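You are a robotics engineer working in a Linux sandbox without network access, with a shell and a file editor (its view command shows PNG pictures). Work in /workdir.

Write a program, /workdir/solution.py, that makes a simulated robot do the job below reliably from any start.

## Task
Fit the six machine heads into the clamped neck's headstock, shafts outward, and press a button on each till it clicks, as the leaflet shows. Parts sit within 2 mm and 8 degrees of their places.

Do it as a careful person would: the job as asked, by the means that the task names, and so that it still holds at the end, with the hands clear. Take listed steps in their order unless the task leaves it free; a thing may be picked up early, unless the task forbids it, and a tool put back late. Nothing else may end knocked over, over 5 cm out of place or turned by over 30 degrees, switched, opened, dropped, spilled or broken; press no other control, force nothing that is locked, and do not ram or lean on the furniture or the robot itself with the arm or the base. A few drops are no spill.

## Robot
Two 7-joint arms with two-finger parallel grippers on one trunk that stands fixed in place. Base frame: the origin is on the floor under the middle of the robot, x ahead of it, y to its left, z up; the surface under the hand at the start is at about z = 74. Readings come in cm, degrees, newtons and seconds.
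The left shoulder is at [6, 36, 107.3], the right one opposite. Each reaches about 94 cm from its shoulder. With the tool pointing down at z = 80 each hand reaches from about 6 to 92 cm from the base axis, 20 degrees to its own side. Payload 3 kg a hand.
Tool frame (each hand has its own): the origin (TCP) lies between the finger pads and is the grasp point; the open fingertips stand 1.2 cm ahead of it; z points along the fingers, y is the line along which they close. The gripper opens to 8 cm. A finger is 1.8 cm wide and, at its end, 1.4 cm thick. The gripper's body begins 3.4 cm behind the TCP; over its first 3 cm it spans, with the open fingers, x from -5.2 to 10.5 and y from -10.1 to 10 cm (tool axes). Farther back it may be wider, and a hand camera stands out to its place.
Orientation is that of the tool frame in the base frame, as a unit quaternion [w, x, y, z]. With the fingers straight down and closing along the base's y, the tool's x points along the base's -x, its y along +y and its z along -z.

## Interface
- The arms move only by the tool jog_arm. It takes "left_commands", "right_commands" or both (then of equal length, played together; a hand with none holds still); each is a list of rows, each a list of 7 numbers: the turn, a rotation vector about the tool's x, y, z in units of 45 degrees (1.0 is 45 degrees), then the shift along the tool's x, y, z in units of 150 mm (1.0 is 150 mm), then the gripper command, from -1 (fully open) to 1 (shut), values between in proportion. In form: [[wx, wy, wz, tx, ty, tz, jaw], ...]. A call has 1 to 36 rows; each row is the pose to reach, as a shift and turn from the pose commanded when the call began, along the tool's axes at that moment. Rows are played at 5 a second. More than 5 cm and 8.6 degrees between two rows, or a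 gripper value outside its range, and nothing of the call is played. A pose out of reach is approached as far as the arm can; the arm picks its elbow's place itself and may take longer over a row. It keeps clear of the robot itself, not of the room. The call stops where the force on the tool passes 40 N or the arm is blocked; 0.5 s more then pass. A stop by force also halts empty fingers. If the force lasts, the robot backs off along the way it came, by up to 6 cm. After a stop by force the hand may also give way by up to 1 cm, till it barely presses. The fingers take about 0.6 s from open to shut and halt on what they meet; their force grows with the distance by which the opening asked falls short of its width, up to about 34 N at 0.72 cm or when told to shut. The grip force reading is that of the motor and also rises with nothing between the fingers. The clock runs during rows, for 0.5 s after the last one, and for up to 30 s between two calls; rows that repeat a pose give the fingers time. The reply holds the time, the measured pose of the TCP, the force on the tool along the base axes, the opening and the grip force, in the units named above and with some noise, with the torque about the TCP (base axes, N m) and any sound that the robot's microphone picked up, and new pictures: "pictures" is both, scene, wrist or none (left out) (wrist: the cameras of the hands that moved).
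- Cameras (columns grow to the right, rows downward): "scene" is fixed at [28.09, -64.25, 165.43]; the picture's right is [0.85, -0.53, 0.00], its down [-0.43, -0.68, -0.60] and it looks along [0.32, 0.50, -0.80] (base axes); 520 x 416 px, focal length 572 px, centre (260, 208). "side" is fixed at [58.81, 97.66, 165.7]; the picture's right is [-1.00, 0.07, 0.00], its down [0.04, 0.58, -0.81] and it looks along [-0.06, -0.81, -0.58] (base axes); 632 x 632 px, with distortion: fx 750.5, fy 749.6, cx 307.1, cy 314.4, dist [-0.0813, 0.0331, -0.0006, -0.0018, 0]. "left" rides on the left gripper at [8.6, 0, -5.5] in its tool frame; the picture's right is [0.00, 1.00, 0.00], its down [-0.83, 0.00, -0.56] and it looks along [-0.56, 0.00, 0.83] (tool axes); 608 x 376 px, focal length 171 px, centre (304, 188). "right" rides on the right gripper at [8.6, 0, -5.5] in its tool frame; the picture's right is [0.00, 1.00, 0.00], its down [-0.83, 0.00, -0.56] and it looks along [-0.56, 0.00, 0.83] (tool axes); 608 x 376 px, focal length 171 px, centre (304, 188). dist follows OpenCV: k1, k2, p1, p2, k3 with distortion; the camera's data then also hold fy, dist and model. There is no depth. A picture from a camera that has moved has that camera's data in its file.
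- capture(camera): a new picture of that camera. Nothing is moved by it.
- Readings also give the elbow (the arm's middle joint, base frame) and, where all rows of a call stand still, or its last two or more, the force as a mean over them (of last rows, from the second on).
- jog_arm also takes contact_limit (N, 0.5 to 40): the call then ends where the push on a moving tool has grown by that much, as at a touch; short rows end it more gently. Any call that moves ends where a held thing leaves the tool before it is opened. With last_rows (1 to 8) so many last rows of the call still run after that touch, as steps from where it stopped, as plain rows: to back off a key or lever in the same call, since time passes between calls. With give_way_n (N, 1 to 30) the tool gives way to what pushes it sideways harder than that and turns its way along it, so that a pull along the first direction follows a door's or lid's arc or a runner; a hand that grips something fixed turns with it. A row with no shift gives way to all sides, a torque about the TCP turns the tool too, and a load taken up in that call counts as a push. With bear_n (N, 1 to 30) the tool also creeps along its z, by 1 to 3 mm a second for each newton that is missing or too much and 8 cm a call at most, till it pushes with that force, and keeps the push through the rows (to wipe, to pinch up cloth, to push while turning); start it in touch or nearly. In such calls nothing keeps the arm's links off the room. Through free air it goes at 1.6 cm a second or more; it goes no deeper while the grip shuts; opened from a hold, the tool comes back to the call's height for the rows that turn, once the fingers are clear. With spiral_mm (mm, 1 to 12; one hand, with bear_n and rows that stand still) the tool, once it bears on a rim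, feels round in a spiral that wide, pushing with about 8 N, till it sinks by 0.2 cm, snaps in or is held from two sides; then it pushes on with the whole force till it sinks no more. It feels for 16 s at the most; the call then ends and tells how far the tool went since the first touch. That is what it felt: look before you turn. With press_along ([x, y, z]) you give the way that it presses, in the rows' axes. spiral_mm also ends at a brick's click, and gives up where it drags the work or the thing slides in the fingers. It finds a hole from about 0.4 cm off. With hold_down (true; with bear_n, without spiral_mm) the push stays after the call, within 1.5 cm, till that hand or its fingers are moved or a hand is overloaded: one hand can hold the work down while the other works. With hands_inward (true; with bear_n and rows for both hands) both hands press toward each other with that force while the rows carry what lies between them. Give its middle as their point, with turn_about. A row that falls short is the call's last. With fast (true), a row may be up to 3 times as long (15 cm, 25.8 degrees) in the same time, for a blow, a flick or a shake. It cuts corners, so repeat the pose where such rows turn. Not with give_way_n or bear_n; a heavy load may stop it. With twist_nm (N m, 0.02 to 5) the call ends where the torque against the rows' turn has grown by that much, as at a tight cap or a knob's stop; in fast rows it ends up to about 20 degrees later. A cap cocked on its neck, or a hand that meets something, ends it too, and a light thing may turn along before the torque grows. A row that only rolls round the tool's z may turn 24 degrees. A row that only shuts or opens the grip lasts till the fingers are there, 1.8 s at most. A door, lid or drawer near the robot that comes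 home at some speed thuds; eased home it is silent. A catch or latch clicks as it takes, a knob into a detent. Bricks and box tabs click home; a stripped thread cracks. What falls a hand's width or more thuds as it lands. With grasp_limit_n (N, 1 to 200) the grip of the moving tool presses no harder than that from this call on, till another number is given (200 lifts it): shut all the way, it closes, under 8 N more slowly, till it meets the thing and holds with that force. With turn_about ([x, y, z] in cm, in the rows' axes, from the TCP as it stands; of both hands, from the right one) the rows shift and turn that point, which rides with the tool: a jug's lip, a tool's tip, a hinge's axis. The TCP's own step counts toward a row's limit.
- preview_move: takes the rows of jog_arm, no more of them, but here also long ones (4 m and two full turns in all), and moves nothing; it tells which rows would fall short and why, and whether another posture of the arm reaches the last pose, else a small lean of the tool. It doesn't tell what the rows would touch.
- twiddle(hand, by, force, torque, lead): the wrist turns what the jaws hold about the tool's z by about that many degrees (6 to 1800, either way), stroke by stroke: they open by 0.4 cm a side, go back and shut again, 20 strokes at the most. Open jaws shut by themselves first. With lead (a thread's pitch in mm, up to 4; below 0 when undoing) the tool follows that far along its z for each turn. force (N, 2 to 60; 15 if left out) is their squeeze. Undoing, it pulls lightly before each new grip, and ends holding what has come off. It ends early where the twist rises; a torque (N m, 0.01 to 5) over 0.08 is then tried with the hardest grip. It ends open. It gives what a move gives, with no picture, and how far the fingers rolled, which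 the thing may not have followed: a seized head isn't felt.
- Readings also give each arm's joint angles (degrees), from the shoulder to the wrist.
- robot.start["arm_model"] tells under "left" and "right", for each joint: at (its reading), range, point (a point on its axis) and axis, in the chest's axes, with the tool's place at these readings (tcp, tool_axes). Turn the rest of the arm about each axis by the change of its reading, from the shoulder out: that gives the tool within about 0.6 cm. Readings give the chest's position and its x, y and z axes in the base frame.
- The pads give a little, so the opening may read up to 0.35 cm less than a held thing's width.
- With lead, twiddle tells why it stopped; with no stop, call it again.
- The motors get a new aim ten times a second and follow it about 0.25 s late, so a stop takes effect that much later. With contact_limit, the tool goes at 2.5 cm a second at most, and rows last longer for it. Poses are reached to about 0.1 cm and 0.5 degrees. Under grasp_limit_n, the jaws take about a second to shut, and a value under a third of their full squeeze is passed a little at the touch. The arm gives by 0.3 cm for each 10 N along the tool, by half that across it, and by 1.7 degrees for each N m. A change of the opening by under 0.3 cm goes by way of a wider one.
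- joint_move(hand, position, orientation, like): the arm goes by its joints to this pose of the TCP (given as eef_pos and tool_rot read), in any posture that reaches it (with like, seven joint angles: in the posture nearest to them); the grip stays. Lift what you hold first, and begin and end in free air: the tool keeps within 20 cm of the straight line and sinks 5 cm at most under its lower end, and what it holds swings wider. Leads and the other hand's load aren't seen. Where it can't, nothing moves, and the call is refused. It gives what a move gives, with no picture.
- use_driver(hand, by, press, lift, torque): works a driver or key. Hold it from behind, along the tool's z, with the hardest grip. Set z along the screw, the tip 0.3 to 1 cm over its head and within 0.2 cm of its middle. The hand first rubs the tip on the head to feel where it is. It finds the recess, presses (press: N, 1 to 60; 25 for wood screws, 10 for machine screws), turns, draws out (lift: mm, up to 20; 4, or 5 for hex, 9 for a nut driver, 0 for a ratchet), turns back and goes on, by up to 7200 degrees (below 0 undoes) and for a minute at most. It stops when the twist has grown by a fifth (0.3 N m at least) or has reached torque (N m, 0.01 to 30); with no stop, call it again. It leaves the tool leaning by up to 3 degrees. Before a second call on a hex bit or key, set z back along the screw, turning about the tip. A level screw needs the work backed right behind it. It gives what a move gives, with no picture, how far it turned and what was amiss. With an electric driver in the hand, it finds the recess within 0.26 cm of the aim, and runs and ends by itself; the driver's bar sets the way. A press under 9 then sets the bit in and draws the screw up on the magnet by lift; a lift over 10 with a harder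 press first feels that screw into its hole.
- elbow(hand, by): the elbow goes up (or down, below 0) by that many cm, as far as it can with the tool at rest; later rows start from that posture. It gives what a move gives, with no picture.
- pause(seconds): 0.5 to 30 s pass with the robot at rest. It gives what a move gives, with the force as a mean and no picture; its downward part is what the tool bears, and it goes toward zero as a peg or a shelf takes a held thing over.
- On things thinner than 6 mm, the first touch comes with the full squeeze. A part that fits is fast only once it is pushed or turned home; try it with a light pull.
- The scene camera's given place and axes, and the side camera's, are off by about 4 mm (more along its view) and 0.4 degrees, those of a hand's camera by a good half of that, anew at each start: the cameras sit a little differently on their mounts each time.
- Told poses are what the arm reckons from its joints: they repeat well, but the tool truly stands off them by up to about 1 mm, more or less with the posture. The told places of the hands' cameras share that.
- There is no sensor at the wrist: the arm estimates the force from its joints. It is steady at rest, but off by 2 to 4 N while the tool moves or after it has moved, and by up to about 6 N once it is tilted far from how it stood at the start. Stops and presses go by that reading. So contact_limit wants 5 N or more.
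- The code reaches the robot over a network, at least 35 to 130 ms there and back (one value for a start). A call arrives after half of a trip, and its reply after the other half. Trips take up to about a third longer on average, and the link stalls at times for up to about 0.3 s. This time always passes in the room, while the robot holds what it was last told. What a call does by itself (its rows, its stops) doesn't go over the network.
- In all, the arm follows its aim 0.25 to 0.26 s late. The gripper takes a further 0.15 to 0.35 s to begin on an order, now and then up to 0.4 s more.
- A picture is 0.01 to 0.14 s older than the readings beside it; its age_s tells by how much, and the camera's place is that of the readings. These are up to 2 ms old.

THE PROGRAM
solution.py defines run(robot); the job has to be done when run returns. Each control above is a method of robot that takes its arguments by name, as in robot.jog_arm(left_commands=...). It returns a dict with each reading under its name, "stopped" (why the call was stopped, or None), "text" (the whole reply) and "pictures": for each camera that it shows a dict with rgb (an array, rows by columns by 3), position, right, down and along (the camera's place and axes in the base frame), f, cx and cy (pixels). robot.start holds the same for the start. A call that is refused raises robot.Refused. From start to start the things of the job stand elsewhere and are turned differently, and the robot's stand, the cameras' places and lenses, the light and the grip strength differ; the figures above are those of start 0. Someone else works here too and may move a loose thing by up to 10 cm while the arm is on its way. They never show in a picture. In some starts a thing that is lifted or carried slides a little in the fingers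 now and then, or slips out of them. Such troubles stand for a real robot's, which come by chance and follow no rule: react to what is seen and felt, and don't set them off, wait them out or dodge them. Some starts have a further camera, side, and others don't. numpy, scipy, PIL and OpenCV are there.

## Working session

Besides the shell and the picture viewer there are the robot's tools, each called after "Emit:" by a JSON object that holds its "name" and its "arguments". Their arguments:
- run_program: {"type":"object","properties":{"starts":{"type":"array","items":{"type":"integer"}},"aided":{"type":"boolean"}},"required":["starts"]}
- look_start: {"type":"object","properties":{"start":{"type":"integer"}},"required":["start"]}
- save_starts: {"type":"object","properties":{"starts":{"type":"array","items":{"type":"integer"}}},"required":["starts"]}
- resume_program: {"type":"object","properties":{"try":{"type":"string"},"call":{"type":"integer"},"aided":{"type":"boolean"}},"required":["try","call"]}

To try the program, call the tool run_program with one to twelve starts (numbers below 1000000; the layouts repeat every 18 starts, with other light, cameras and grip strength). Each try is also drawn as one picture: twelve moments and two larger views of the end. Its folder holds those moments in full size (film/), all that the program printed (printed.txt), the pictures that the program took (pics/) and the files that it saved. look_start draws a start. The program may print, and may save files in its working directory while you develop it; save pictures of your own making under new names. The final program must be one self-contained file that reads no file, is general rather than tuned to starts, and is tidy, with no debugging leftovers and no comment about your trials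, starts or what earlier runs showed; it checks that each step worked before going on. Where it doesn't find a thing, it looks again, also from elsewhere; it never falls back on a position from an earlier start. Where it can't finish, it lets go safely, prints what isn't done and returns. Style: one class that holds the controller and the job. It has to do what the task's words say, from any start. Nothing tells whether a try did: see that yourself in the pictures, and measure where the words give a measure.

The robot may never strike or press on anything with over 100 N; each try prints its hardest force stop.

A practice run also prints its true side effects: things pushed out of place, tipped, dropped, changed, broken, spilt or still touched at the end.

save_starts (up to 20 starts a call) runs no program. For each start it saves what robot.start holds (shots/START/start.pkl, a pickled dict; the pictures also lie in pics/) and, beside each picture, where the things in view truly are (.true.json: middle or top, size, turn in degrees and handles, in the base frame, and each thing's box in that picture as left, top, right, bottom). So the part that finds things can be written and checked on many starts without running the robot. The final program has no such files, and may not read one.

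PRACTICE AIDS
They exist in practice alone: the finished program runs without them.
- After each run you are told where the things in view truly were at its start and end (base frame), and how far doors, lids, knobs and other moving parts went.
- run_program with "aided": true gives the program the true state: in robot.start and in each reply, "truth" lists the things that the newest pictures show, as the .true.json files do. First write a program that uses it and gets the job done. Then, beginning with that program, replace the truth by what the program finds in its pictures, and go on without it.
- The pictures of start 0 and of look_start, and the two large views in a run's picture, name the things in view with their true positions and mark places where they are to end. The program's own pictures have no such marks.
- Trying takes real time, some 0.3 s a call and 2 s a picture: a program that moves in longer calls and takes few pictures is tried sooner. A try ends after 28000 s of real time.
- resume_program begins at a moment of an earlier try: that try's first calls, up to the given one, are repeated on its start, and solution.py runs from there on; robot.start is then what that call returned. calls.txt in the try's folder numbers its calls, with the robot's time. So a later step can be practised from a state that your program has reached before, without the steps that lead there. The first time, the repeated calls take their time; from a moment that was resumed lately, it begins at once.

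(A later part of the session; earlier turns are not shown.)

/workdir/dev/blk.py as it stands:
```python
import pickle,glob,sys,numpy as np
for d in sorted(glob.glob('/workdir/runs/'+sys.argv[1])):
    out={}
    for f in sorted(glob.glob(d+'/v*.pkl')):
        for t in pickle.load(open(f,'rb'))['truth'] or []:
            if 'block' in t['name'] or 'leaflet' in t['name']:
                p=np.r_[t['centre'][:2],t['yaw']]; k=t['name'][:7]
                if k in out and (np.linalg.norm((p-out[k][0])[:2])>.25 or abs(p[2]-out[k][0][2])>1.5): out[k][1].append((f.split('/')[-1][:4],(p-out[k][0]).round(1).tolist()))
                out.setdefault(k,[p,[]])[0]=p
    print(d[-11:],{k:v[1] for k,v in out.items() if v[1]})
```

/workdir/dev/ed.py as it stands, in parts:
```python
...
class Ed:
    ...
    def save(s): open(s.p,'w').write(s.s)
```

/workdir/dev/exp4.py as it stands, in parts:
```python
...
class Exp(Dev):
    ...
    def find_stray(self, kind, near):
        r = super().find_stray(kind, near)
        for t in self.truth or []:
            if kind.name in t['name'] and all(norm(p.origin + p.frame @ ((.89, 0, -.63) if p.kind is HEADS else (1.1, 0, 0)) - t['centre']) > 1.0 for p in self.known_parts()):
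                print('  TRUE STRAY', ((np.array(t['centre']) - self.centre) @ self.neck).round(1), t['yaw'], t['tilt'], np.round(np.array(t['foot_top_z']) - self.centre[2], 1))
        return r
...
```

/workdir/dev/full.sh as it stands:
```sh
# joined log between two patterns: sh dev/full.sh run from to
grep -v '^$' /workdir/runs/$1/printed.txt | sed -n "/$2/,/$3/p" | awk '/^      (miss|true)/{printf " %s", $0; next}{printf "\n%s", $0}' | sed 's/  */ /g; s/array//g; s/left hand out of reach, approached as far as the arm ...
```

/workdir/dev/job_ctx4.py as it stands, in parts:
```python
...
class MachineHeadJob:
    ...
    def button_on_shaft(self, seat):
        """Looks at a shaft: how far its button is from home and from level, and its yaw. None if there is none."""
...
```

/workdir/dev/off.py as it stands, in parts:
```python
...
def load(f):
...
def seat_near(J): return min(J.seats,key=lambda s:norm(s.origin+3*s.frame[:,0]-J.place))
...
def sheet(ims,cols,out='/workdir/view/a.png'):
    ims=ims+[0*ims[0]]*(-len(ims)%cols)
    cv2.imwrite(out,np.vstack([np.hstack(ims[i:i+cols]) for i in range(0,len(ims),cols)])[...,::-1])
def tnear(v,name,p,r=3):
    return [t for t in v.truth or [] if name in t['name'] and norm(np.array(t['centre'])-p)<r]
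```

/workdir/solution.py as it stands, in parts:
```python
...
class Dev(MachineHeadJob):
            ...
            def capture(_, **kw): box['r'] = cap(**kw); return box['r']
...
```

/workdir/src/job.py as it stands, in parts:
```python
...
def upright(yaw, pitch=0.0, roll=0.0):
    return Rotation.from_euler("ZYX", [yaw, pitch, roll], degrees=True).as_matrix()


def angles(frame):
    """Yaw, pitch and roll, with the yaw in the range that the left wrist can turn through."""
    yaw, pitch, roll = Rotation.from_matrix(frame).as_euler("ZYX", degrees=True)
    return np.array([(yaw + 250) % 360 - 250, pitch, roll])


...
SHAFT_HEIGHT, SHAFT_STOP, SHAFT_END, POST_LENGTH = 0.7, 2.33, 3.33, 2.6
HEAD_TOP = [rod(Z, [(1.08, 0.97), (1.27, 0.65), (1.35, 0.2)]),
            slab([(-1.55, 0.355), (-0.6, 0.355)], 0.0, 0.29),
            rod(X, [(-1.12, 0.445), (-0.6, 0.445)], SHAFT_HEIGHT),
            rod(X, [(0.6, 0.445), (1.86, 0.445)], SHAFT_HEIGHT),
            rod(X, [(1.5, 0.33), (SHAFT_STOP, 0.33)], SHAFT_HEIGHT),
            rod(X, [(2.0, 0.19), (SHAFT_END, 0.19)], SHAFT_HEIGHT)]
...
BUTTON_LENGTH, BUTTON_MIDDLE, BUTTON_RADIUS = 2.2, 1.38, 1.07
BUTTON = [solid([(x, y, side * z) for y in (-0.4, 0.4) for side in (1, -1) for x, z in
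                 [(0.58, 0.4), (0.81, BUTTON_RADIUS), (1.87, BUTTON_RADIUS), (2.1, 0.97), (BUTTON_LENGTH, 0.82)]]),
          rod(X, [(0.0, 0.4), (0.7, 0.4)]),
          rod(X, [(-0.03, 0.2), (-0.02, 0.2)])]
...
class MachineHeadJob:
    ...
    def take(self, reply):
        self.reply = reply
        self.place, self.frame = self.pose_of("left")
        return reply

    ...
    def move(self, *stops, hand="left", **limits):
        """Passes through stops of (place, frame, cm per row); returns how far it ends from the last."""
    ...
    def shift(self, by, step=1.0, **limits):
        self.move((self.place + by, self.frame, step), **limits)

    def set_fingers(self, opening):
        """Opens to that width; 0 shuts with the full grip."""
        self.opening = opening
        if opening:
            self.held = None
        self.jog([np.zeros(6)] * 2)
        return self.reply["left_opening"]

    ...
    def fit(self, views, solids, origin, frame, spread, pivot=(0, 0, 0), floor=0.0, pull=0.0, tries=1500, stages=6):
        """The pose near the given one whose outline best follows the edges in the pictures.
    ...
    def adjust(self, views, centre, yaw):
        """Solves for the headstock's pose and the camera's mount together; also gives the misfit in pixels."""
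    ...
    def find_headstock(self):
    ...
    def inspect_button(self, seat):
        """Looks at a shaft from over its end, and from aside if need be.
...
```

```bash
cd /workdir/dev && cat > as1.py <<'E'
from off import *
import sys
rows=[]
for d in sorted(glob.glob('/workdir/runs/01[5689]_*')+glob.glob('/workdir/runs/02[01]_*')):
    res=[]
    for f in sorted(glob.glob(d+'/v*button_on_shaft.pkl')+glob.glob(d+'/v*inspect_button.pkl')):
        J,v=load(f); seat=seat_near(J)
        ts=tnear(v,'button',seat.origin+seat.frame@(3.5,0,.7),1.0); hs=tnear(v,'head',seat.origin+seat.frame@(.9,0,-.6),1.0)
        if not ts or not hs: continue
        head=J.fit([v],HEAD_TOP[:-1],seat.origin,seat.frame,(0.3,0.2,0,0,0,8))
        home=head.origin+head.frame@(SHAFT_STOP,0,SHAFT_HEIGHT)
        b=J.fit([v],BUTTON[:2],home+0.3*head.frame[:,0],head.frame@upright(0,0,90),(0.5,0.08,0.08,16,4,4),tries=800)
        if b.score<.38: continue
        mid=b.origin+BUTTON_MIDDLE*b.frame[:,0]
        sgn=np.sign(seat.frame[0,0])
        hy=round((seat.origin[1]-3)/1)*1+3
        ty=(ts[0]['centre'][1]-hy)*sgn
        tyaw=(hs[0]['yaw']+90+90)%180-90
        res.append((sgn,ty,tyaw,((mid-seat.origin)@seat.frame)[1],((mid-head.origin)@seat.frame)[1],angles(seat.frame.T@head.frame)[0],((head.origin-seat.origin)@seat.frame)[1],(seat.origin[1]-hy)*sgn,head.score))
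    if res:
        r=np.array(res); rows.append(r)
        out=d[-11:]+' n%d'%len(r)
        for s in (1,-1):
            q=r[r[:,0]==s]
            if not len(q): continue
            t=.5*q[:,1]+.5*3.45*np.radians(q[:,2])
            out+=' | A %+.2f±%.2f B %+.2f±%.2f C %+.2f±%.2f seat %+.2f'%(*[g(e) for e in (q[:,3]-t,q[:,4]-t,3.45*np.radians(q[:,5])-t) for g in (np.mean,np.std)],q[:,7].mean())
        print(out,flush=True)
r=np.vstack(rows); np.save('/tmp/as1.npy',r)
t=.5*r[:,1]+.5*3.45*np.radians(r[:,2])
for n,e in (('A',r[:,3]-t),('B',r[:,4]-t),('C',3.45*np.radians(r[:,5])-t),('AB',(r[:,3]+r[:,4])/2-t),('T',r[:,1]-3.45*np.radians(r[:,2]))): print(n,'mean %.3f rms %.3f max %.2f'%(e.mean(),np.sqrt((e**2).mean()),abs(e).max()))
E
time python3 as1.py
```

```text
015_start11 n17 | A -0.05±0.04 B -0.00±0.02 C -0.01±0.02 seat +0.04 | A +0.01±0.01 B +0.01±0.01 C -0.06±0.02 seat -0.02
015_start12 n14 | A -0.05±0.01 B -0.02±0.02 C -0.04±0.02 seat +0.06 | A -0.01±0.03 B +0.05±0.02 C -0.05±0.02 seat -0.04
015_start17 n15 | A +0.01±0.03 B +0.01±0.02 C +0.01±0.02 seat -0.05 | A +0.01±0.04 B +0.03±0.03 C -0.05±0.02 seat +0.04
/015_start6 n13 | A -0.05±0.04 B -0.01±0.03 C -0.02±0.02 seat +0.08 | A +0.01±0.03 B +0.03±0.03 C -0.04±0.02 seat -0.06
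016_start10 n17 | A +0.01±0.03 B -0.00±0.02 C -0.03±0.02 seat -0.06 | A +0.04±0.03 B +0.02±0.02 C -0.04±0.02 seat +0.05
016_start13 n16 | A -0.07±0.02 B -0.00±0.01 C +0.01±0.03 seat -0.03 | A -0.00±0.02 B +0.03±0.02 C -0.06±0.02 seat +0.05
016_start14 n14 | A -0.05±0.03 B -0.03±0.03 C -0.01±0.01 seat -0.02 | A +0.02±0.03 B +0.03±0.02 C -0.03±0.02 seat +0.02
016_start15 n15 | A -0.03±0.02 B -0.01±0.01 C -0.02±0.01 seat -0.04 | A +0.01±0.03 B +0.03±0.02 C -0.05±0.02 seat +0.05
016_start16 n13 | A -0.06±0.03 B -0.02±0.03 C -0.01±0.02 seat +0.13 | A -0.02±0.02 B +0.02±0.03 C -0.06±0.02 seat -0.08
/016_start2 n13 | A +0.02±0.04 B +0.02±0.03 C -0.01±0.03 seat -0.02 | A +0.01±0.02 B +0.02±0.03 C -0.07±0.02 seat +0.01
/016_start3 n14 | A -0.03±0.03 B -0.04±0.02 C +0.01±0.01 seat +0.03 | A -0.01±0.03 B +0.02±0.02 C -0.07±0.02 seat -0.02
/016_start4 n13 | A -0.00±0.05 B -0.02±0.05 C -0.02±0.03 seat -0.01 | A +0.00±0.02 B +0.00±0.02 C -0.04±0.04 seat +0.01
/016_start5 n12 | A -0.01±0.03 B -0.01±0.03 C -0.02±0.03 seat +0.03 | A +0.03±0.03 B +0.03±0.01 C -0.08±0.02 seat -0.05
/016_start7 n14 | A -0.03±0.02 B -0.02±0.02 C -0.02±0.02 seat +0.06 | A +0.00±0.02 B +0.02±0.03 C -0.05±0.02 seat -0.04
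/016_start8 n14 | A -0.00±0.03 B -0.00±0.02 C -0.01±0.02 seat +0.06 | A -0.00±0.02 B +0.01±0.02 C -0.06±0.03 seat -0.04
/016_start9 n15 | A -0.03±0.02 B -0.01±0.03 C -0.02±0.02 seat +0.00 | A -0.01±0.02 B +0.02±0.03 C -0.05±0.02 seat +0.02
019_start11 n19 | A -0.03±0.02 B -0.01±0.01 C -0.02±0.02 seat +0.04 | A +0.02±0.01 B +0.02±0.02 C -0.04±0.04 seat -0.02
/019_start4 n19 | A -0.00±0.03 B -0.01±0.02 C -0.02±0.02 seat -0.01 | A +0.02±0.01 B +0.01±0.02 C -0.03±0.02 seat +0.01
/020_start1 n12 | A -0.03±0.03 B -0.02±0.03 C -0.02±0.03 seat +0.03
/020_start3 n12 | A +0.04±0.03 B -0.01±0.03 C +0.01±0.03 seat +0.01
/021_start1 n26 | A -0.16±0.03 B -0.01±0.02 C -0.01±0.02 seat +0.09 | A -0.03±0.02 B +0.04±0.02 C -0.05±0.03 seat -0.02
/021_start3 n23 | A -0.04±0.03 B -0.02±0.02 C +0.02±0.02 seat +0.03 | A -0.01±0.03 B +0.01±0.01 C -0.07±0.02 seat -0.03
A mean -0.015 rms 0.050 max 0.22
B mean 0.004 rms 0.030 max 0.13
C mean -0.030 rms 0.046 max 0.12
AB mean -0.006 rms 0.035 max 0.12
T mean -0.000 rms 0.039 max 0.10
real	1m18.875s
user	0m43.799s
sys	0m2.897s
```

```bash
cd /workdir/dev && cat > cal1.py <<'E'
from off import *
R=[]
for d in sorted(glob.glob('/workdir/runs/01[456789]_*')+glob.glob('/workdir/runs/02[01]_*')):
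    fs=sorted(glob.glob(d+'/v*find_headstock.pkl'))
    if len(fs)!=6: continue
    vs=[load(f) for f in fs]; J=vs[-1][0]; views=[v for _,v in vs]
    c,yaw=J.centre,angles(J.neck)[0]
    out=[]
    for sub in (views[1:],views):
        x,m=J.adjust(sub,c,yaw)
        out.append([x[0]-(round((x[0]-.7)/5)*5+.7),x[1]-(round((x[1]-3)/5)*5+3),x[2]-80.2,x[3],m])
    R.append(out); print(d[-11:],np.array(out).ravel(),flush=True)
R=np.array(R); print(R.mean(0),R.std(0),sep='\n')
E
time python3 cal1.py
```

```text
/014_start0 [ 0.1   0.01  0.04 -0.17  0.15  0.1   0.01  0.03 -0.11  0.17]
/014_start1 [0.01 0.02 0.04 0.13 0.11 0.01 0.02 0.02 0.17 0.13]
014_start11 [-0.04  0.02 -0.05  0.13  0.26 -0.05  0.02 -0.03  0.02  0.3 ]
014_start12 [-0.02  0.05  0.02  0.19  0.18 -0.02  0.05  0.04  0.15  0.22]
015_start11 [-0.04  0.03 -0.07  0.22  0.26 -0.04  0.03 -0.04  0.1   0.29]
015_start12 [-0.02  0.05  0.01  0.36  0.17 -0.02  0.05  0.04  0.22  0.2 ]
015_start17 [-0.   -0.05  0.03 -0.1   0.12 -0.   -0.05  0.03 -0.1   0.15]
/015_start6 [0.04 0.07 0.06 0.22 0.1  0.04 0.07 0.06 0.2  0.13]
016_start10 [-0.   -0.05  0.06 -0.14  0.18 -0.   -0.05  0.05 -0.05  0.21]
016_start13 [-0.   -0.04  0.01  0.32  0.12 -0.   -0.04  0.01  0.33  0.14]
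016_start14 [-0.03 -0.02 -0.06  0.08  0.31 -0.03 -0.02 -0.05  0.03  0.33]
016_start15 [ 0.   -0.05 -0.03  0.06  0.16  0.   -0.05 -0.03  0.07  0.18]
016_start16 [ 0.05  0.11 -0.02  0.54  0.21  0.05  0.1   0.    0.39  0.26]
/016_start2 [ 0.01 -0.01  0.02 -0.14  0.14  0.01 -0.01 -0.   -0.01  0.17]
/016_start3 [0.06 0.03 0.07 0.11 0.18 0.06 0.03 0.07 0.09 0.21]
/016_start4 [ 0.07 -0.01  0.09 -0.    0.27  0.07 -0.01  0.11 -0.    0.29]
/016_start5 [ 0.01  0.04 -0.04 -0.21  0.21  0.01  0.04 -0.05 -0.2   0.25]
/016_start7 [0.01 0.05 0.12 0.27 0.19 0.01 0.05 0.14 0.14 0.23]
/016_start8 [0.   0.05 0.05 0.28 0.16 0.   0.05 0.04 0.32 0.18]
/016_start9 [-0.03 -0.01  0.03  0.28  0.2  -0.03 -0.01  0.06  0.21  0.25]
/017_start1 [0.01 0.03 0.06 0.27 0.12 0.01 0.03 0.06 0.28 0.13]
017_start13 [ 0.   -0.03  0.03  0.39  0.12 -0.   -0.03  0.04  0.29  0.14]
/017_start2 [ 0.01 -0.01  0.   -0.11  0.14  0.01 -0.01 -0.   -0.08  0.16]
/017_start3 [0.05 0.04 0.07 0.13 0.18 0.05 0.04 0.08 0.12 0.21]
/017_start7 [0.   0.05 0.07 0.35 0.19 0.   0.05 0.08 0.29 0.21]
/017_start8 [0.01 0.05 0.06 0.12 0.17 0.01 0.05 0.04 0.17 0.2 ]
019_start11 [-0.04  0.03 -0.05  0.19  0.27 -0.04  0.03 -0.04  0.14  0.3 ]
/019_start4 [ 0.07 -0.01  0.12 -0.01  0.28  0.07 -0.01  0.12  0.06  0.32]
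/020_start1 [0.03 0.01 0.06 0.31 0.13 0.03 0.01 0.05 0.31 0.13]
/020_start3 [ 0.05  0.03  0.06 -0.31  0.19  0.05  0.03  0.06 -0.2   0.21]
/021_start1 [0.02 0.06 0.11 0.83 0.14 0.02 0.05 0.11 0.76 0.16]
/021_start3 [ 0.06  0.03  0.06 -0.01  0.19  0.06  0.03  0.06 -0.    0.22]
[[0.01 0.02 0.03 0.14 0.18]
 [0.01 0.02 0.04 0.13 0.21]]
[[0.04 0.04 0.05 0.23 0.05]
 [0.04 0.04 0.05 0.19 0.06]]
real	0m37.482s
user	0m52.545s
sys	0m0.369s
```

```bash
cd /workdir && python3 dev/blk.py '021_start3'; python3 dev/blk.py '019_start11'; sh dev/full.sh 021_start3 'STEP fit_button far hole 3' 'STEP fit_button near hole 1' 200 | head -30
```

```text
/021_start3 {'grooved': [('v069', [0.8, -0.8, -10.0])]}
019_start11 {'grooved': [('v046', [-0.4, -0.1, -4.0])]}

STEP fit_button far hole 3 call 269
 j270 t493 travel<close_look n23 [55.15 12. 83.89] [-104.7 0.2 -0. ] F [-0.2 1.2 1.5] op 2.21 miss [ 0.13 0.08 -0.02]
 LOOK v067_close_look call 271
 j272 t494 close_look<fetch n4 [61.76 10.21 81.86] [-104.2 -0.4 -0.3] F [-0.4 -0.9 1.8] op 2.21 miss [-0.05 0.01 -0.05]
 LOOK v068_close_look call 273
 FLIP [1.03, 0.92]
 FITT close_look<fetch 0.71 [ 0.15 -0.02 0. 0. 0. -0.41] [-104.7 0. 0. ] | est-true [-0.03 0.01 0.06] yaw -88 tilt 90 span 2.2
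 FIT close_look<fetch 0.78 [-0. -0. 0. 0. 0. -0.32] | est-true [-0.03 0.01 0.06] yaw -88 tilt 90 span 2.2
 j274 t496 settle<pinch n4 [61.83 10.09 79.35] [-104.7 0.1 -0.1] F [0. 1.9 1.1] op 2.21 miss [0.08 0.03 0.04]
 j275 t498 pinch<grasp n6 [61.76 10.02 77.46] [-105.2 0.1 -0.1] F [-0.7 -0.9 0.7] op 2.21 miss [ 0.01 -0.04 0.05]
 j276 t499 set_fingers<pinch n2 [61.75 10.02 77.47] [-105.3 0.1 0.5] F [ 0.6 -0.7 0.9] op 0.78 
 j277 t500 shift<fetch n3 [61.71 10.04 78.95] [-105.2 0.1 0.4] F [ 1.2 -0.1 -0.2] op 0.77 miss [-0.04 0.02 -0.02]
DROP at [-2.1 4.8 8. ] row 19 of 26
far hole 3: forced drop
 j279 t506 shift<attempt n2 [63.63 -2.13 88.21] [-7.2 0.3 -0.3] F [-0.2 -0.5 1.1] op 0.0 miss [ 0.01 0.02 -0.05]
 j280 t509 travel<sightings n9 [ 67.6 3.1 101.33] [ 0.1 -0.1 -0. ] F [0.7 0.7 1.7] op 2.21 miss [-0.02 0. 0.07]
 LOOK v069_sightings call 281
 j282 t511 travel<sightings n8 [ 67.58 -7.37 101.21] [0. 0.2 0.2] F [ 0.1 -0.3 0.8] op 2.21 miss [-0.04 0.03 -0.05]
 LOOK v070_sightings call 283
SIGHT [1.9 4.8] [[-3.6, 7.5, -5.4], [-0.9, 6.7, 1.6], [0.5, 13.7, -4.6], [3.0, 19.5, -2.4], [21.7, 30.4, -6.3]]
EXAMINE button [-0.94 6.72 1.61] call 283
 j284 t514 travel<examine n11 [67.95 6.64 86.83] [-0.1 -0.2 0. ] F [1.5 0.7 2.8] op 2.21 miss [ 0.13 -0.11 -0.05]
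 LOOK v071_examine call 285
 j286 t517 travel<examine n10 [71.8 -0.15 86.97] [0. 0.1 0. ] F [-0.8 -1.9 0.6] op 2.21 miss [-0.02 0.1 0.09]
 LOOK v072_examine call 287
 j288 t519 travel<examine n10 [67.87 -7.31 86.86] [0. 0.1 0. ] F [0.9 0.2 1.6] op 2.21 miss [ 0.05 -0.06 -0.02]
 LOOK v073_examine call 289
 STRAYFIT True 0.81 [-1.93 7.03 1.08] [-14. 1. 180.] | est-true [0.09 0.02 0.03] yaw 59 tilt 90 span 2.2
 TRUE STRAY [-1. 6.8 1. ] 17.0 90 [-0.1 2.1]
```

```bash
cd /workdir/dev && cat > /tmp/s.py <<'E'
import sys; sys.path.insert(0,'/workdir/dev')
from off import *
ims=[]
for n in ('021_start3/v067','021_start3/v068','021_start3/v069','019_start11/v044','019_start11/v045','019_start11/v046'):
    f=glob.glob('/workdir/runs/'+n+'*.pkl')[0]; J,v=load(f); print(f,J.place,angles(J.frame))
    for t in v.truth:
        if 'button' in t['name'] or 'grooved' in t['name'] or 'neck' in t['name']: print('   ',t['name'][:8],t['centre'],t['yaw'],t['tilt'],t['foot_top_z'])
    im=v.rgb.astype(np.uint8).copy(); cv2.putText(im,n,(3,12),0,.45,(255,255,0),1); ims.append(im)
sheet(ims,3)
E
python3 /tmp/s.py; cat exp4.py; cd ..; grep -v '^$' runs/019_start11/printed.txt | grep -B14 -A3 'LOOK v046' | cut -c1-170
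```

```text
/workdir/runs/021_start3/v067_close_look.pkl [55.15 12.   83.89] [-104.7     0.16   -0.02]
    tuning b [71.4, -11.3, 80.9] -94.0 90 [80.5, 81.4]
    tuning b [71.4, -7.0, 80.9] -89.0 90 [80.5, 81.4]
    tuning b [61.8, 10.3, 76.3] -107.0 90 [75.2, 77.4]
    tuning b [69.4, 19.1, 76.3] -106.0 90 [75.2, 77.4]
    tuning b [68.1, 14.0, 76.3] -106.0 90 [75.2, 77.4]
    tuning b [66.8, 9.0, 76.3] -107.0 90 [75.2, 77.4]
    grooved  [65.6, 14.7, 74.9] -104.0 0 [74.0, 75.8]
/workdir/runs/021_start3/v068_close_look.pkl [61.76 10.21 81.86] [-104.22   -0.36   -0.28]
    tuning b [71.4, -11.3, 80.9] -94.0 90 [80.5, 81.4]
    tuning b [71.4, -7.0, 80.9] -89.0 90 [80.5, 81.4]
    tuning b [61.8, 10.3, 76.3] -107.0 90 [75.2, 77.4]
    tuning b [69.4, 19.1, 76.3] -106.0 90 [75.2, 77.4]
    tuning b [68.1, 14.0, 76.3] -106.0 90 [75.2, 77.4]
    tuning b [66.8, 9.0, 76.3] -107.0 90 [75.2, 77.4]
    grooved  [65.6, 14.7, 74.9] -104.0 0 [74.0, 75.8]
/workdir/runs/021_start3/v069_sightings.pkl [ 67.6    3.1  101.33] [ 0.11 -0.11 -0.  ]
    tuning b [71.4, -11.3, 80.9] -94.0 90 [80.5, 81.4]
    tuning b [71.4, -7.0, 80.9] -89.0 90 [80.5, 81.4]
    tuning b [64.8, -0.2, 81.3] 17.0 90 [80.2, 82.4]
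    tuning b [84.1, 12.4, 75.2] -53.0 92 [74.0, 76.4]
    tuning b [68.9, 13.3, 76.3] -115.0 90 [75.2, 77.4]
    tuning b [66.1, 7.0, 76.3] 66.0 180 [75.2, 77.4]
    grooved  [66.4, 13.9, 74.9] -114.0 0 [74.0, 75.8]
/workdir/runs/019_start11/v044_close_look.pkl [73.44 15.31 83.77] [-58.98  -0.01  -0.26]
    tuning b [71.4, -15.9, 80.9] 91.0 90 [80.5, 81.4]
    tuning b [77.8, 12.1, 76.3] -59.0 90 [75.2, 77.4]
    tuning b [80.5, 7.7, 76.3] -60.0 90 [75.2, 77.4]
    tuning b [79.6, 19.3, 76.3] -59.0 90 [75.2, 77.4]
    tuning b [82.3, 14.8, 76.3] -59.0 90 [75.2, 77.4]
    tuning b [85.0, 10.4, 76.3] -60.0 90 [75.2, 77.4]
    grooved  [80.0, 13.5, 74.9] -59.0 0 [74.0, 75.8]
/workdir/runs/019_start11/v045_close_look.pkl [79.42 19.03 81.76] [-58.98  -0.01  -0.26]
    tuning b [71.4, -15.9, 80.9] 91.0 90 [80.5, 81.4]
    tuning b [77.8, 12.1, 76.3] -59.0 90 [75.2, 77.4]
    tuning b [80.5, 7.7, 76.3] -60.0 90 [75.2, 77.4]
    tuning b [79.6, 19.3, 76.3] -59.0 90 [75.2, 77.4]
    tuning b [82.3, 14.8, 76.3] -59.0 90 [75.2, 77.4]
    tuning b [85.0, 10.4, 76.3] -60.0 90 [75.2, 77.4]
    grooved  [80.0, 13.5, 74.9] -59.0 0 [74.0, 75.8]
/workdir/runs/019_start11/v046_thread_button.pkl [ 73.27 -11.55  81.83] [  0.23   0.04 -20.51]
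    tuning b [71.4, -15.9, 80.9] 91.0 90 [80.5, 81.4]
    tuning b [77.3, 12.2, 76.3] -65.0 90 [75.2, 77.4]
    tuning b [79.6, 7.7, 76.3] -64.0 90 [75.2, 77.4]
    tuning b [72.9, -12.0, 80.9] -90.0 90 [79.7, 82.0]
    tuning b [81.9, 14.6, 76.3] -66.0 90 [75.2, 77.4]
    tuning b [84.3, 9.9, 76.3] -64.0 90 [75.2, 77.4]
    grooved  [79.6, 13.4, 74.9] -63.0 0 [74.0, 75.8]


# ======================= experiment: forced drops with recovery =======================
DROP = dict(button=1.0, head=0.0)
class Exp(Dev):
    drop = False
    def jog(self, rows, hand='left', **limits):
        if self.drop and self.held and len(rows) > 14:
            self.drop = False
            k = int(self.rng.integers(3, len(rows) + 1))
            jaw = 1 - (self.reply['left_opening'] + 1.0) / 4
            cmds = [[*map(float, r), 1.0 if i < k - 3 else jaw] for i, r in enumerate(rows[:k])]
            self.take(self.robot.jog_arm(left_commands=cmds)); self.calls += 1
            print('DROP at', (self.place - self.centre).round(1), 'row', k, 'of', len(rows))
            self.held, self.lost_at = None, self.place
            raise Setback('forced drop')
        super().jog(rows, hand, **limits)
    def fetch(self, kind, seat):
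        if self.reply['t'] > 1500: raise RuntimeError('time cap')
        got = super().fetch(kind, seat)
        if got and (kind.name, seat.name) not in self.tried and self.rng.random() < DROP[kind.name]: self.drop = True
        self.tried.add((kind.name, seat.name))
        return got
    def sightings(self, *a):
        r = MachineHeadJob.sightings(self, *a); print('SIGHT', np.round(a, 1), [((p - self.centre) @ self.neck).round(1).tolist() for p in r]); return r
    def find_stray(self, kind, near):
        r = super().find_stray(kind, near)
        for t in self.truth or []:
            if kind.name in t['name'] and all(norm(p.origin + p.frame @ ((.89, 0, -.63) if p.kind is HEADS else (1.1, 0, 0)) - t['centre']) > 1.0 for p in self.known_parts()):
                print('  TRUE STRAY', ((np.array(t['centre']) - self.centre) @ self.neck).round(1), t['yaw'], t['tilt'], np.round(np.array(t['foot_top_z']) - self.centre[2], 1))
        return r
    def run(self):
        self.tried = set()
        self.rng = np.random.default_rng(int(abs(self.robot.start['pictures']['scene']['position'][0]) * 1000))
        super().run()
def run(robot):
    job = Exp(robot)
    try: job.run()
    except Exception: print('CRASH', _tb.format_exc())
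    print('END', [(int(s.head), int(s.button)) for s in job.seats], 't', job.reply['t'], 'cpu', round(_time.process_time()))
    print('\n' * 3000)
  j178 t293 pinch<grasp n6 [79.68 19.05 77.33] [-59.3  -0.1   0.1] F [-0.3 -0.2  1.7] op 2.2  
      miss [ 0.04 -0.03  0.03]
  j179 t294 set_fingers<pinch n2 [79.69 19.06 77.35] [-59.5  -0.1   0.1] F [-0.   0.3  1.5] op 0.75  
  j180 t295 shift<fetch n3 [79.68 19.   78.81] [-59.4  -0.2   0.1] F [-0.1 -1.7 -0.2] op 0.75  
      miss [-0.01 -0.06 -0.04]
  j181 t301 travel<thread_button n24 [ 73.45 -11.55  84.42] [  0.1  -0.1 -19.9] F [-0.5 -0.3 -0.3] op 0.75  
      true travel []
      miss [0.14 0.02 0.04]
  j182 t303 thread_button<fit_button n7 [ 73.3  -11.55  81.93] [  0.6  -0.  -19.9] F [-0.5 -0.9  0.2] op 0.75  
      true thread_button [(array([4.94, 0.05, 0.85]), -89.0, 90, [79.8, 82.1])]
      miss [-0.01  0.02  0.05]
  j183 t304 settle<thread_button n2 [ 73.27 -11.55  81.83] [  0.2   0.  -20.5] F [ 0.  -0.6 -0.2] op 0.75  
      true settle [(array([ 4.94, -0.05,  0.75]), -90.0, 90, [79.7, 82.0])]
      miss [-0.04  0.02 -0.05]
  LOOK v046_thread_button call 184
  FIT thread_button<fit_button 0.59 [ 0.03 -0.1   0.    0.    0.    0.61] | est-true [-0.02 -0.05 -0.08] yaw -0 tilt 90 span 4.0
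  FIT mouth_in_hand<thread_button 0.57 [ 0.09 -0.02  0.13  0.   -0.48  0.  ] | est-true [ 0.14 -0.02 -0.25] yaw 0 tilt 90 span 2.3
  j185 t305 settle<thread_button n2 [ 73.09 -11.56  81.96] [  0.1   0.  -19.9] F [ 0.2 -0.4  0.1] op 0.75  
```

View /workdir/view/a.png

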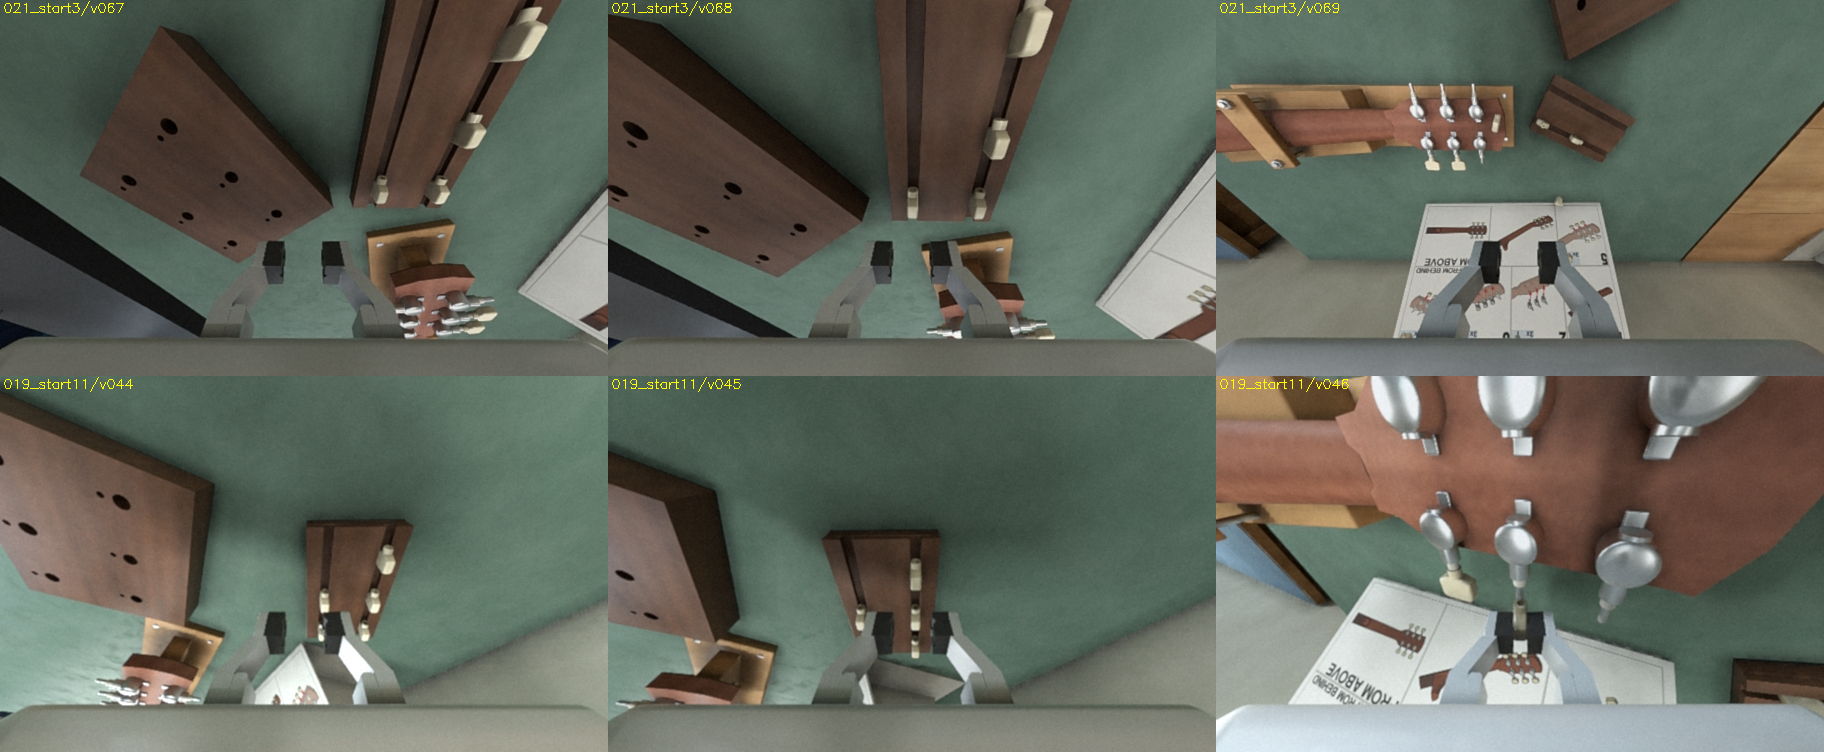

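```bash
cd /workdir && sed -n 270,282p runs/021_start3/calls.txt | cut -c1-200; cat > dev/exp5.py <<'E'


def show(job, tag):
    r = job.reply
    print(tag, job.place.round(2), angles(job.frame).round(1), 'F', r['left_force'], 'op', r['left_opening'], r['text'].count('heard'))
    for t in r.get('truth') or []:
        if 'grooved' in t['name'] or 'button' in t['name'] and norm(t['centre'] - job.place) < 3.5: print('     ', t['name'][:8], t['centre'], t['yaw'], t['tilt'], t['foot_top_z'])
def run(robot):
    robot.start.setdefault('chest position', [0, 0, 107.3])
    job = MachineHeadJob(robot); job.opening = 2.2
    job.take(robot.capture(camera='left') | {k: v for k, v in robot.start.items() if k.startswith('left_')}); show(job, 'start')
    job.set_fingers(0); show(job, 'shut')
    job.shift(1.5 * Z, 0.8); show(job, 'lift')
    robot.capture(camera='left'); robot.capture(camera='scene')
    for k in range(4):
        job.shift(0.7 * Z, 0.8); show(job, 'lift')
    robot.capture(camera='left')
E
cat src/job.py dev/exp5.py > solution.py
```

```text
270 492.9 s jog_arm
271 492.9 s capture
272 494.3 s jog_arm
273 494.3 s capture
274 496.4 s jog_arm
275 498.1 s jog_arm
276 499.3 s jog_arm
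277 500.4 s jog_arm
278 504.8 s jog_arm
279 506.1 s jog_arm
280 508.9 s jog_arm
281 508.9 s capture
282 511.1 s jog_arm
```

Emit:
{"name": "resume_program", "arguments": {"try": "021_start3", "call": 275, "aided": true}}

```text
start 3: the program ran to its end; ended at 505 s after 10 calls; force stops 0; side effects: mh key2 is still touched; picture: runs/022_start3/film.png
truly, at the start (base frame, cm): machine head middle [42.3, 17.3, 76.6], turned -65.0 degrees; machine head middle [44.5, 12.6, 76.6], turned -65.0 degrees; machine head middle [46.7, 7.9, 76.6], turned -65.0 degrees; machine head middle [48.4, 20.2, 76.6], turned -65.0 degrees; machine head middle [50.7, 15.5, 76.6], turned -65.0 degrees; machine head middle [52.9, 10.8, 76.6], turned -65.0 degrees; tuning button middle [64.4, 20.4, 76.3], turned -105.0 degrees; tuning button middle [63.1, 15.4, 76.3], turned -105.0 degrees; tuning button middle [61.8, 10.3, 76.3], turned -105.0 degrees; tuning button middle [69.4, 19.1, 76.3], turned -105.0 degrees; tuning button middle [68.1, 14.0, 76.3], turned -105.0 degrees; tuning button middle [66.8, 9.0, 76.3], turned -105.0 degrees; drilled walnut block middle [47.7, 14.1, 75.6], turned -65.0 degrees; grooved walnut block middle [65.6, 14.7, 74.9], turned -105.0 degrees
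truly, at the end (base frame, cm): machine head middle [68.9, -11.1, 79.6], turned -94.0 degrees; machine head middle [68.9, -7.0, 79.6], turned -89.0 degrees; machine head middle [62.5, -7.0, 79.6], turned 91.0 degrees; machine head middle [68.9, -3.0, 79.6], turned -91.0 degrees; machine head middle [62.5, -11.0, 79.6], turned 90.0 degrees; machine head middle [62.5, -3.0, 79.6], turned 90.0 degrees; tuning button middle [71.4, -11.3, 80.9], turned -94.0 degrees; tuning button middle [71.4, -7.0, 80.9], turned -89.0 degrees; tuning button middle [61.7, 10.3, 80.5], turned -58.0 degrees; tuning button middle [69.4, 19.1, 76.3], turned -110.0 degrees; tuning button middle [68.1, 14.0, 76.3], turned -99.0 degrees; tuning button middle [66.8, 9.0, 76.3], turned -56.0 degrees; grooved walnut block middle [65.6, 14.7, 74.9], turned -105.0 degrees; drilled walnut block middle [47.7, 14.1, 75.6], turned -65.0 degrees; leaflet middle [94.7, 1.6, 87.3], turned -89.0 degrees
start [61.75 10.01 77.44] [-1.052e+02  1.000e-01 -1.000e-01] F [-0.7, -0.9, 0.7] op 2.21 0
      tuning b [61.8, 10.3, 76.3] -107.0 90 [75.2, 77.4]
      grooved  [65.6, 14.7, 74.9] -104.0 0 [74.0, 75.8]
shut [61.72 10.02 77.42] [-1.052e+02  1.000e-01  5.000e-01] F [0.0, -1.3, 0.8] op 0.77 0
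      tuning b [61.8, 10.3, 76.3] -36.0 90 [75.2, 77.4]
      grooved  [65.6, 14.7, 74.9] -105.0 0 [74.0, 75.8]
lift [61.73 10.03 78.87] [-1.052e+02  1.000e-01  4.000e-01] F [0.8, 0.6, 0.6] op 0.77 0
      tuning b [61.8, 10.3, 77.8] -36.0 90 [76.7, 78.9]
      grooved  [65.6, 14.7, 74.9] -105.0 0 [74.0, 75.8]
lift [61.7   9.98 79.67] [-1.052e+02  1.000e-01  1.000e-01] F [-0.2, 0.5, 0.4] op 0.77 0
      tuning b [61.7, 10.3, 78.5] -52.0 90 [77.4, 79.7]
      grooved  [65.6, 14.7, 74.9] -105.0 0 [74.0, 75.8]
lift [61.69 10.05 80.27] [-1.052e+02  1.000e-01  1.000e-01] F [-0.4, 1.0, -1.5] op 0.77 0
      tuning b [61.7, 10.3, 79.2] -58.0 90 [78.1, 80.3]
      grooved  [65.6, 14.7, 74.9] -105.0 0 [74.0, 75.8]
lift [61.7  10.05 81.03] [-1.052e+02  1.000e-01  1.000e-01] F [0.3, -0.4, -0.7] op 0.77 0
      tuning b [61.7, 10.3, 79.9] -56.0 90 [78.8, 81.0]
      grooved  [65.6, 14.7, 74.9] -105.0 0 [74.0, 75.8]
lift [61.69 10.03 81.67] [-1.052e+02  1.000e-01  1.000e-01] F [0.0, -0.2, 0.0] op 0.77 0
      tuning b [61.7, 10.3, 80.5] -59.0 90 [79.4, 81.7]
      grooved  [65.6, 14.7, 74.9] -105.0 0 [74.0, 75.8]
```

```bash
cd /workdir && cat > dev/exp5.py <<'E'


def show(job, tag):
    r = job.reply
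    print(tag, job.place.round(2), angles(job.frame).round(1).tolist(), 'F', r['left_force'], 'op', r['left_opening'], r['text'].count('heard'), r['left_joint angles'], r['left_elbow'])
    for t in r.get('truth') or []:
        if 'block' in t['name'] or 'button' in t['name']: print('     ', t['name'][:8], t['centre'], t['yaw'], t['tilt'], t['foot_top_z'])
def run(robot):
    robot.start.setdefault('chest position', [0, 0, 107.3])
    job = MachineHeadJob(robot); job.opening = 0
    print(robot.start['text'])
    job.take(robot.capture(camera='scene') | {k: v for k, v in robot.start.items() if k.startswith('left_')}); show(job, 'start')
E
cat src/job.py dev/exp5.py > solution.py
```

```text
(no output)
```

Emit:
{"name": "resume_program", "arguments": {"try": "021_start3", "call": 278, "aided": true}}

```text
start 3: the program ran to its end; ended at 505 s after 1 calls; force stops 0; side effects: none; picture: runs/023_start3/film.png
truly, at the start (base frame, cm): machine head middle [42.3, 17.3, 76.6], turned -65.0 degrees; machine head middle [44.5, 12.6, 76.6], turned -65.0 degrees; machine head middle [46.7, 7.9, 76.6], turned -65.0 degrees; machine head middle [48.4, 20.2, 76.6], turned -65.0 degrees; machine head middle [50.7, 15.5, 76.6], turned -65.0 degrees; machine head middle [52.9, 10.8, 76.6], turned -65.0 degrees; tuning button middle [64.4, 20.4, 76.3], turned -105.0 degrees; tuning button middle [63.1, 15.4, 76.3], turned -105.0 degrees; tuning button middle [61.8, 10.3, 76.3], turned -105.0 degrees; tuning button middle [69.4, 19.1, 76.3], turned -105.0 degrees; tuning button middle [68.1, 14.0, 76.3], turned -105.0 degrees; tuning button middle [66.8, 9.0, 76.3], turned -105.0 degrees; drilled walnut block middle [47.7, 14.1, 75.6],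 turned -65.0 degrees; grooved walnut block middle [65.6, 14.7, 74.9], turned -105.0 degrees
truly, at the end (base frame, cm): machine head middle [68.9, -11.1, 79.6], turned -94.0 degrees; machine head middle [68.9, -7.0, 79.6], turned -89.0 degrees; machine head middle [62.5, -7.0, 79.6], turned 91.0 degrees; machine head middle [68.9, -3.0, 79.6], turned -91.0 degrees; machine head middle [62.5, -11.0, 79.6], turned 90.0 degrees; machine head middle [62.5, -3.0, 79.6], turned 90.0 degrees; tuning button middle [71.4, -11.3, 80.9], turned -94.0 degrees; tuning button middle [71.4, -7.0, 80.9], turned -89.0 degrees; tuning button middle [64.8, -0.2, 81.3], turned 17.0 degrees; tuning button middle [84.1, 12.4, 75.2], turned -53.0 degrees; tuning button middle [68.9, 13.3, 76.3], turned -115.0 degrees; tuning button middle [66.1, 7.0, 76.3], turned 66.0 degrees; grooved walnut block middle [66.4, 13.9, 74.9], turned -114.0 degrees; drilled walnut block middle [47.7, 14.1, 75.6], turned -65.0 degrees; leaflet middle [94.7, 1.6, 87.3], turned -89.0 degrees
t: 504.8
left_eef_pos: [63.62, -2.15, 88.24]
left_tool_rot: [-0.003, 0.062, 0.998, -0.002]
left_force: [0.3, -0.1, 0.7]
left_wrist_torque: [0.12, 0.3, -0.1]
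left_opening: 1.78
left_finger_force: 0.2
left_joint angles: [48.9, 38.9, -18.5, 92.5, 15.2, 51.2, 17.6]
left_elbow: [25.01, 18.21, 127.0]
right_eef_pos: [23.98, -45.96, 113.04]
right_tool_rot: [0.0, 0.0, 1.0, 0.0]
right_force: [-0.2, 0.3, -0.2]
right_wrist_torque: [-0.09, 0.0, -0.25]
right_opening: 8.0
right_finger_force: 0.0
right_joint angles: [-0.6, -73.6, -17.6, 159.6, -16.9, 93.1, -6.6]
right_elbow: [-22.1, -38.19, 123.7]
left joints allow a turn about the tool's z of: [260.0, -120.0]
chest position: [-0.01, 0.01, 107.31]
chest axes: [[1.0, 0.0, 0.0], [0.0, 1.0, -0.0001], [0.0, 0.0001, 1.0]]
start [63.62 -2.15 88.24] [-7.1, 0.3, -0.3] F [0.3, -0.1, 0.7] op 1.78 0 [48.9, 38.9, -18.5, 92.5, 15.2, 51.2, 17.6] [25.01, 18.21, 127.0]
      tuning b [71.4, -11.3, 80.9] -94.0 90 [80.5, 81.4]
      tuning b [71.4, -7.0, 80.9] -89.0 90 [80.5, 81.4]
      tuning b [64.8, -0.2, 81.3] 17.0 90 [80.2, 82.4]
      tuning b [84.1, 12.4, 75.2] -53.0 92 [74.0, 76.4]
      tuning b [68.9, 13.3, 76.3] -115.0 90 [75.2, 77.4]
      tuning b [66.1, 7.0, 76.3] 66.0 180 [75.2, 77.4]
      grooved  [66.4, 13.9, 74.9] -114.0 0 [74.0, 75.8]
      drilled  [47.7, 14.1, 75.6] -65.0 0 [74.0, 77.2]
```

```bash
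cd /workdir && cat > dev/exp5.py <<'E'


def show(job, tag):
    r = job.reply
    print(tag, r['t'], job.place.round(2), angles(job.frame).round(1).tolist(), 'F', r['left_force'], 'op', r['left_opening'], r['text'].count('heard'), r['left_joint angles'], r['left_elbow'])
    print('     ', [(t['centre'], t['yaw']) for t in r.get('truth') or [] if 'grooved' in t['name'] or 'button' in t['name'] and t['centre'][1] > 5])
def run(robot):
    robot.start.setdefault('chest position', [0, 0, 107.3])
    job = MachineHeadJob(robot); job.opening = 0
    job.take(robot.capture(camera='scene') | {k: v for k, v in robot.start.items() if k.startswith('left_') or k == 't'}); show(job, 'start')
    job.move((np.r_[job.place[:2], 88.25], job.frame, 3.0)); show(job, 'up')
    a, b = job.place, np.array([63.75, -3, 88.25])
    for k in range(1, 5):
        job.move((a + (b - a) * k / 4, upright(-105 + 105 * k / 4), 4.0)); show(job, 'across')
E
cat src/job.py dev/exp5.py > solution.py
```

```text
(no output)
```

Emit:
{"name": "resume_program", "arguments": {"try": "021_start3", "call": 277, "aided": true}}

```text
start 3: the program ran to its end; ended at 508 s after 6 calls; force stops 0; side effects: mh key2 is still touched; picture: runs/024_start3/film.png
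truly, at the start (base frame, cm): machine head middle [42.3, 17.3, 76.6], turned -65.0 degrees; machine head middle [44.5, 12.6, 76.6], turned -65.0 degrees; machine head middle [46.7, 7.9, 76.6], turned -65.0 degrees; machine head middle [48.4, 20.2, 76.6], turned -65.0 degrees; machine head middle [50.7, 15.5, 76.6], turned -65.0 degrees; machine head middle [52.9, 10.8, 76.6], turned -65.0 degrees; tuning button middle [64.4, 20.4, 76.3], turned -105.0 degrees; tuning button middle [63.1, 15.4, 76.3], turned -105.0 degrees; tuning button middle [61.8, 10.3, 76.3], turned -105.0 degrees; tuning button middle [69.4, 19.1, 76.3], turned -105.0 degrees; tuning button middle [68.1, 14.0, 76.3], turned -105.0 degrees; tuning button middle [66.8, 9.0, 76.3], turned -105.0 degrees; drilled walnut block middle [47.7, 14.1, 75.6], turned -65.0 degrees; grooved walnut block middle [65.6, 14.7, 74.9], turned -105.0 degrees
truly, at the end (base frame, cm): machine head middle [68.9, -11.1, 79.6], turned -94.0 degrees; machine head middle [68.9, -7.0, 79.6], turned -89.0 degrees; machine head middle [62.5, -7.0, 79.6], turned 91.0 degrees; machine head middle [68.9, -3.0, 79.6], turned -91.0 degrees; machine head middle [62.5, -11.0, 79.6], turned 90.0 degrees; machine head middle [62.5, -3.0, 79.6], turned 90.0 degrees; tuning button middle [71.4, -11.3, 80.9], turned -94.0 degrees; tuning button middle [71.4, -7.0, 80.9], turned -89.0 degrees; tuning button middle [63.4, -3.0, 87.2], turned -45.0 degrees; tuning button middle [84.1, 12.4, 75.2], turned -53.0 degrees; tuning button middle [68.9, 13.3, 76.3], turned -115.0 degrees; tuning button middle [66.1, 7.0, 76.3], turned 66.0 degrees; grooved walnut block middle [66.4, 13.9, 74.9], turned -114.0 degrees; drilled walnut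 block middle [47.7, 14.1, 75.6], turned -65.0 degrees; leaflet middle [94.7, 1.6, 87.3], turned -89.0 degrees
start 500.4 [61.72 10.03 78.96] [-105.2, 0.1, 0.4] F [1.2, -0.1, -0.2] op 0.77 0 [28.7, 36.3, -3.7, 112.0, 3.9, 31.4, -82.7] [28.51, 24.31, 127.9]
      [([61.8, 10.4, 77.8], -150.0), ([84.1, 12.4, 75.2], -53.0), ([68.9, 13.3, 76.3], -115.0), ([66.1, 7.0, 76.3], 66.0), ([66.4, 13.9, 74.9], -114.0)]
up 502.0 [61.75 10.04 88.23] [-105.2, 0.2, -0.0] F [0.3, 1.4, -0.5] op 0.77 0 [28.6, 25.6, -3.7, 112.9, 2.3, 41.5, -81.7] [24.78, 26.4, 132.2]
      [([61.8, 10.4, 87.1], -151.0), ([84.1, 12.4, 75.2], -53.0), ([68.9, 13.3, 76.3], -115.0), ([66.1, 7.0, 76.3], 66.0), ([66.4, 13.9, 74.9], -114.0)]
across 503.6 [62.25  6.81 88.19] [-79.0, -0.2, 0.1] F [0.3, -0.6, 0.7] op 0.77 0 [35.7, 28.5, -8.8, 108.7, 6.1, 43.0, -55.5] [24.81, 24.09, 131.2]
      [([62.1, 7.1, 87.1], -110.0), ([84.1, 12.4, 75.2], -53.0), ([68.9, 13.3, 76.3], -115.0), ([66.1, 7.0, 76.3], 66.0), ([66.4, 13.9, 74.9], -114.0)]
across 505.1 [62.78  3.47 88.32] [-52.7, -0.3, -0.0] F [-0.4, -0.8, 0.5] op 0.77 0 [40.9, 31.8, -12.2, 103.3, 9.0, 45.7, -28.5] [24.9, 21.89, 129.88]
      [([84.1, 12.4, 75.2], -53.0), ([68.9, 13.3, 76.3], -115.0), ([66.1, 7.0, 76.3], 66.0), ([66.4, 13.9, 74.9], -114.0)]
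across 506.6 [63.23  0.26 88.17] [-26.3, 0.2, 0.3] F [0.6, -1.1, 0.4] op 0.77 0 [45.9, 35.9, -15.9, 97.3, 12.0, 48.7, -1.4] [25.0, 19.7, 128.29]
      [([84.1, 12.4, 75.2], -53.0), ([68.9, 13.3, 76.3], -115.0), ([66.1, 7.0, 76.3], 66.0), ([66.4, 13.9, 74.9], -114.0)]
across 508.2 [63.78 -2.97 88.34] [0.3, 0.1, -0.1] F [0.2, 0.4, 1.0] op 0.77 0 [51.1, 40.3, -20.8, 90.8, 17.1, 52.2, 24.6] [24.8, 17.38, 126.39]
      [([84.1, 12.4, 75.2], -53.0), ([68.9, 13.3, 76.3], -115.0), ([66.1, 7.0, 76.3], 66.0), ([66.4, 13.9, 74.9], -114.0)]
```

```bash
cd /workdir && cat > dev/exp5.py <<'E'


def show(job, tag):
    r = job.reply
    print(tag, r['t'], job.place.round(2), angles(job.frame).round(1).tolist(), 'F', r['left_force'], r['left_wrist_torque'], 'op', r['left_opening'], r['text'].count('heard'))
    print('     ', [(t['centre'], t['yaw'], t['tilt'], t['foot_top_z']) for t in r.get('truth') or [] if 'grooved' in t['name'] or 'button' in t['name'] and t['centre'][1] > 5])
def run(robot):
    robot.start.setdefault('chest position', [0, 0, 107.3])
    job = MachineHeadJob(robot); job.opening = 0
    job.take(robot.capture(camera='scene') | {k: v for k, v in robot.start.items() if k.startswith('left_') or k == 't'}); show(job, 'start')
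    for k in range(5):
        job.shift(0.2 * Z); show(job, 'up')
E
cat src/job.py dev/exp5.py > solution.py
```

```text
(no output)
```

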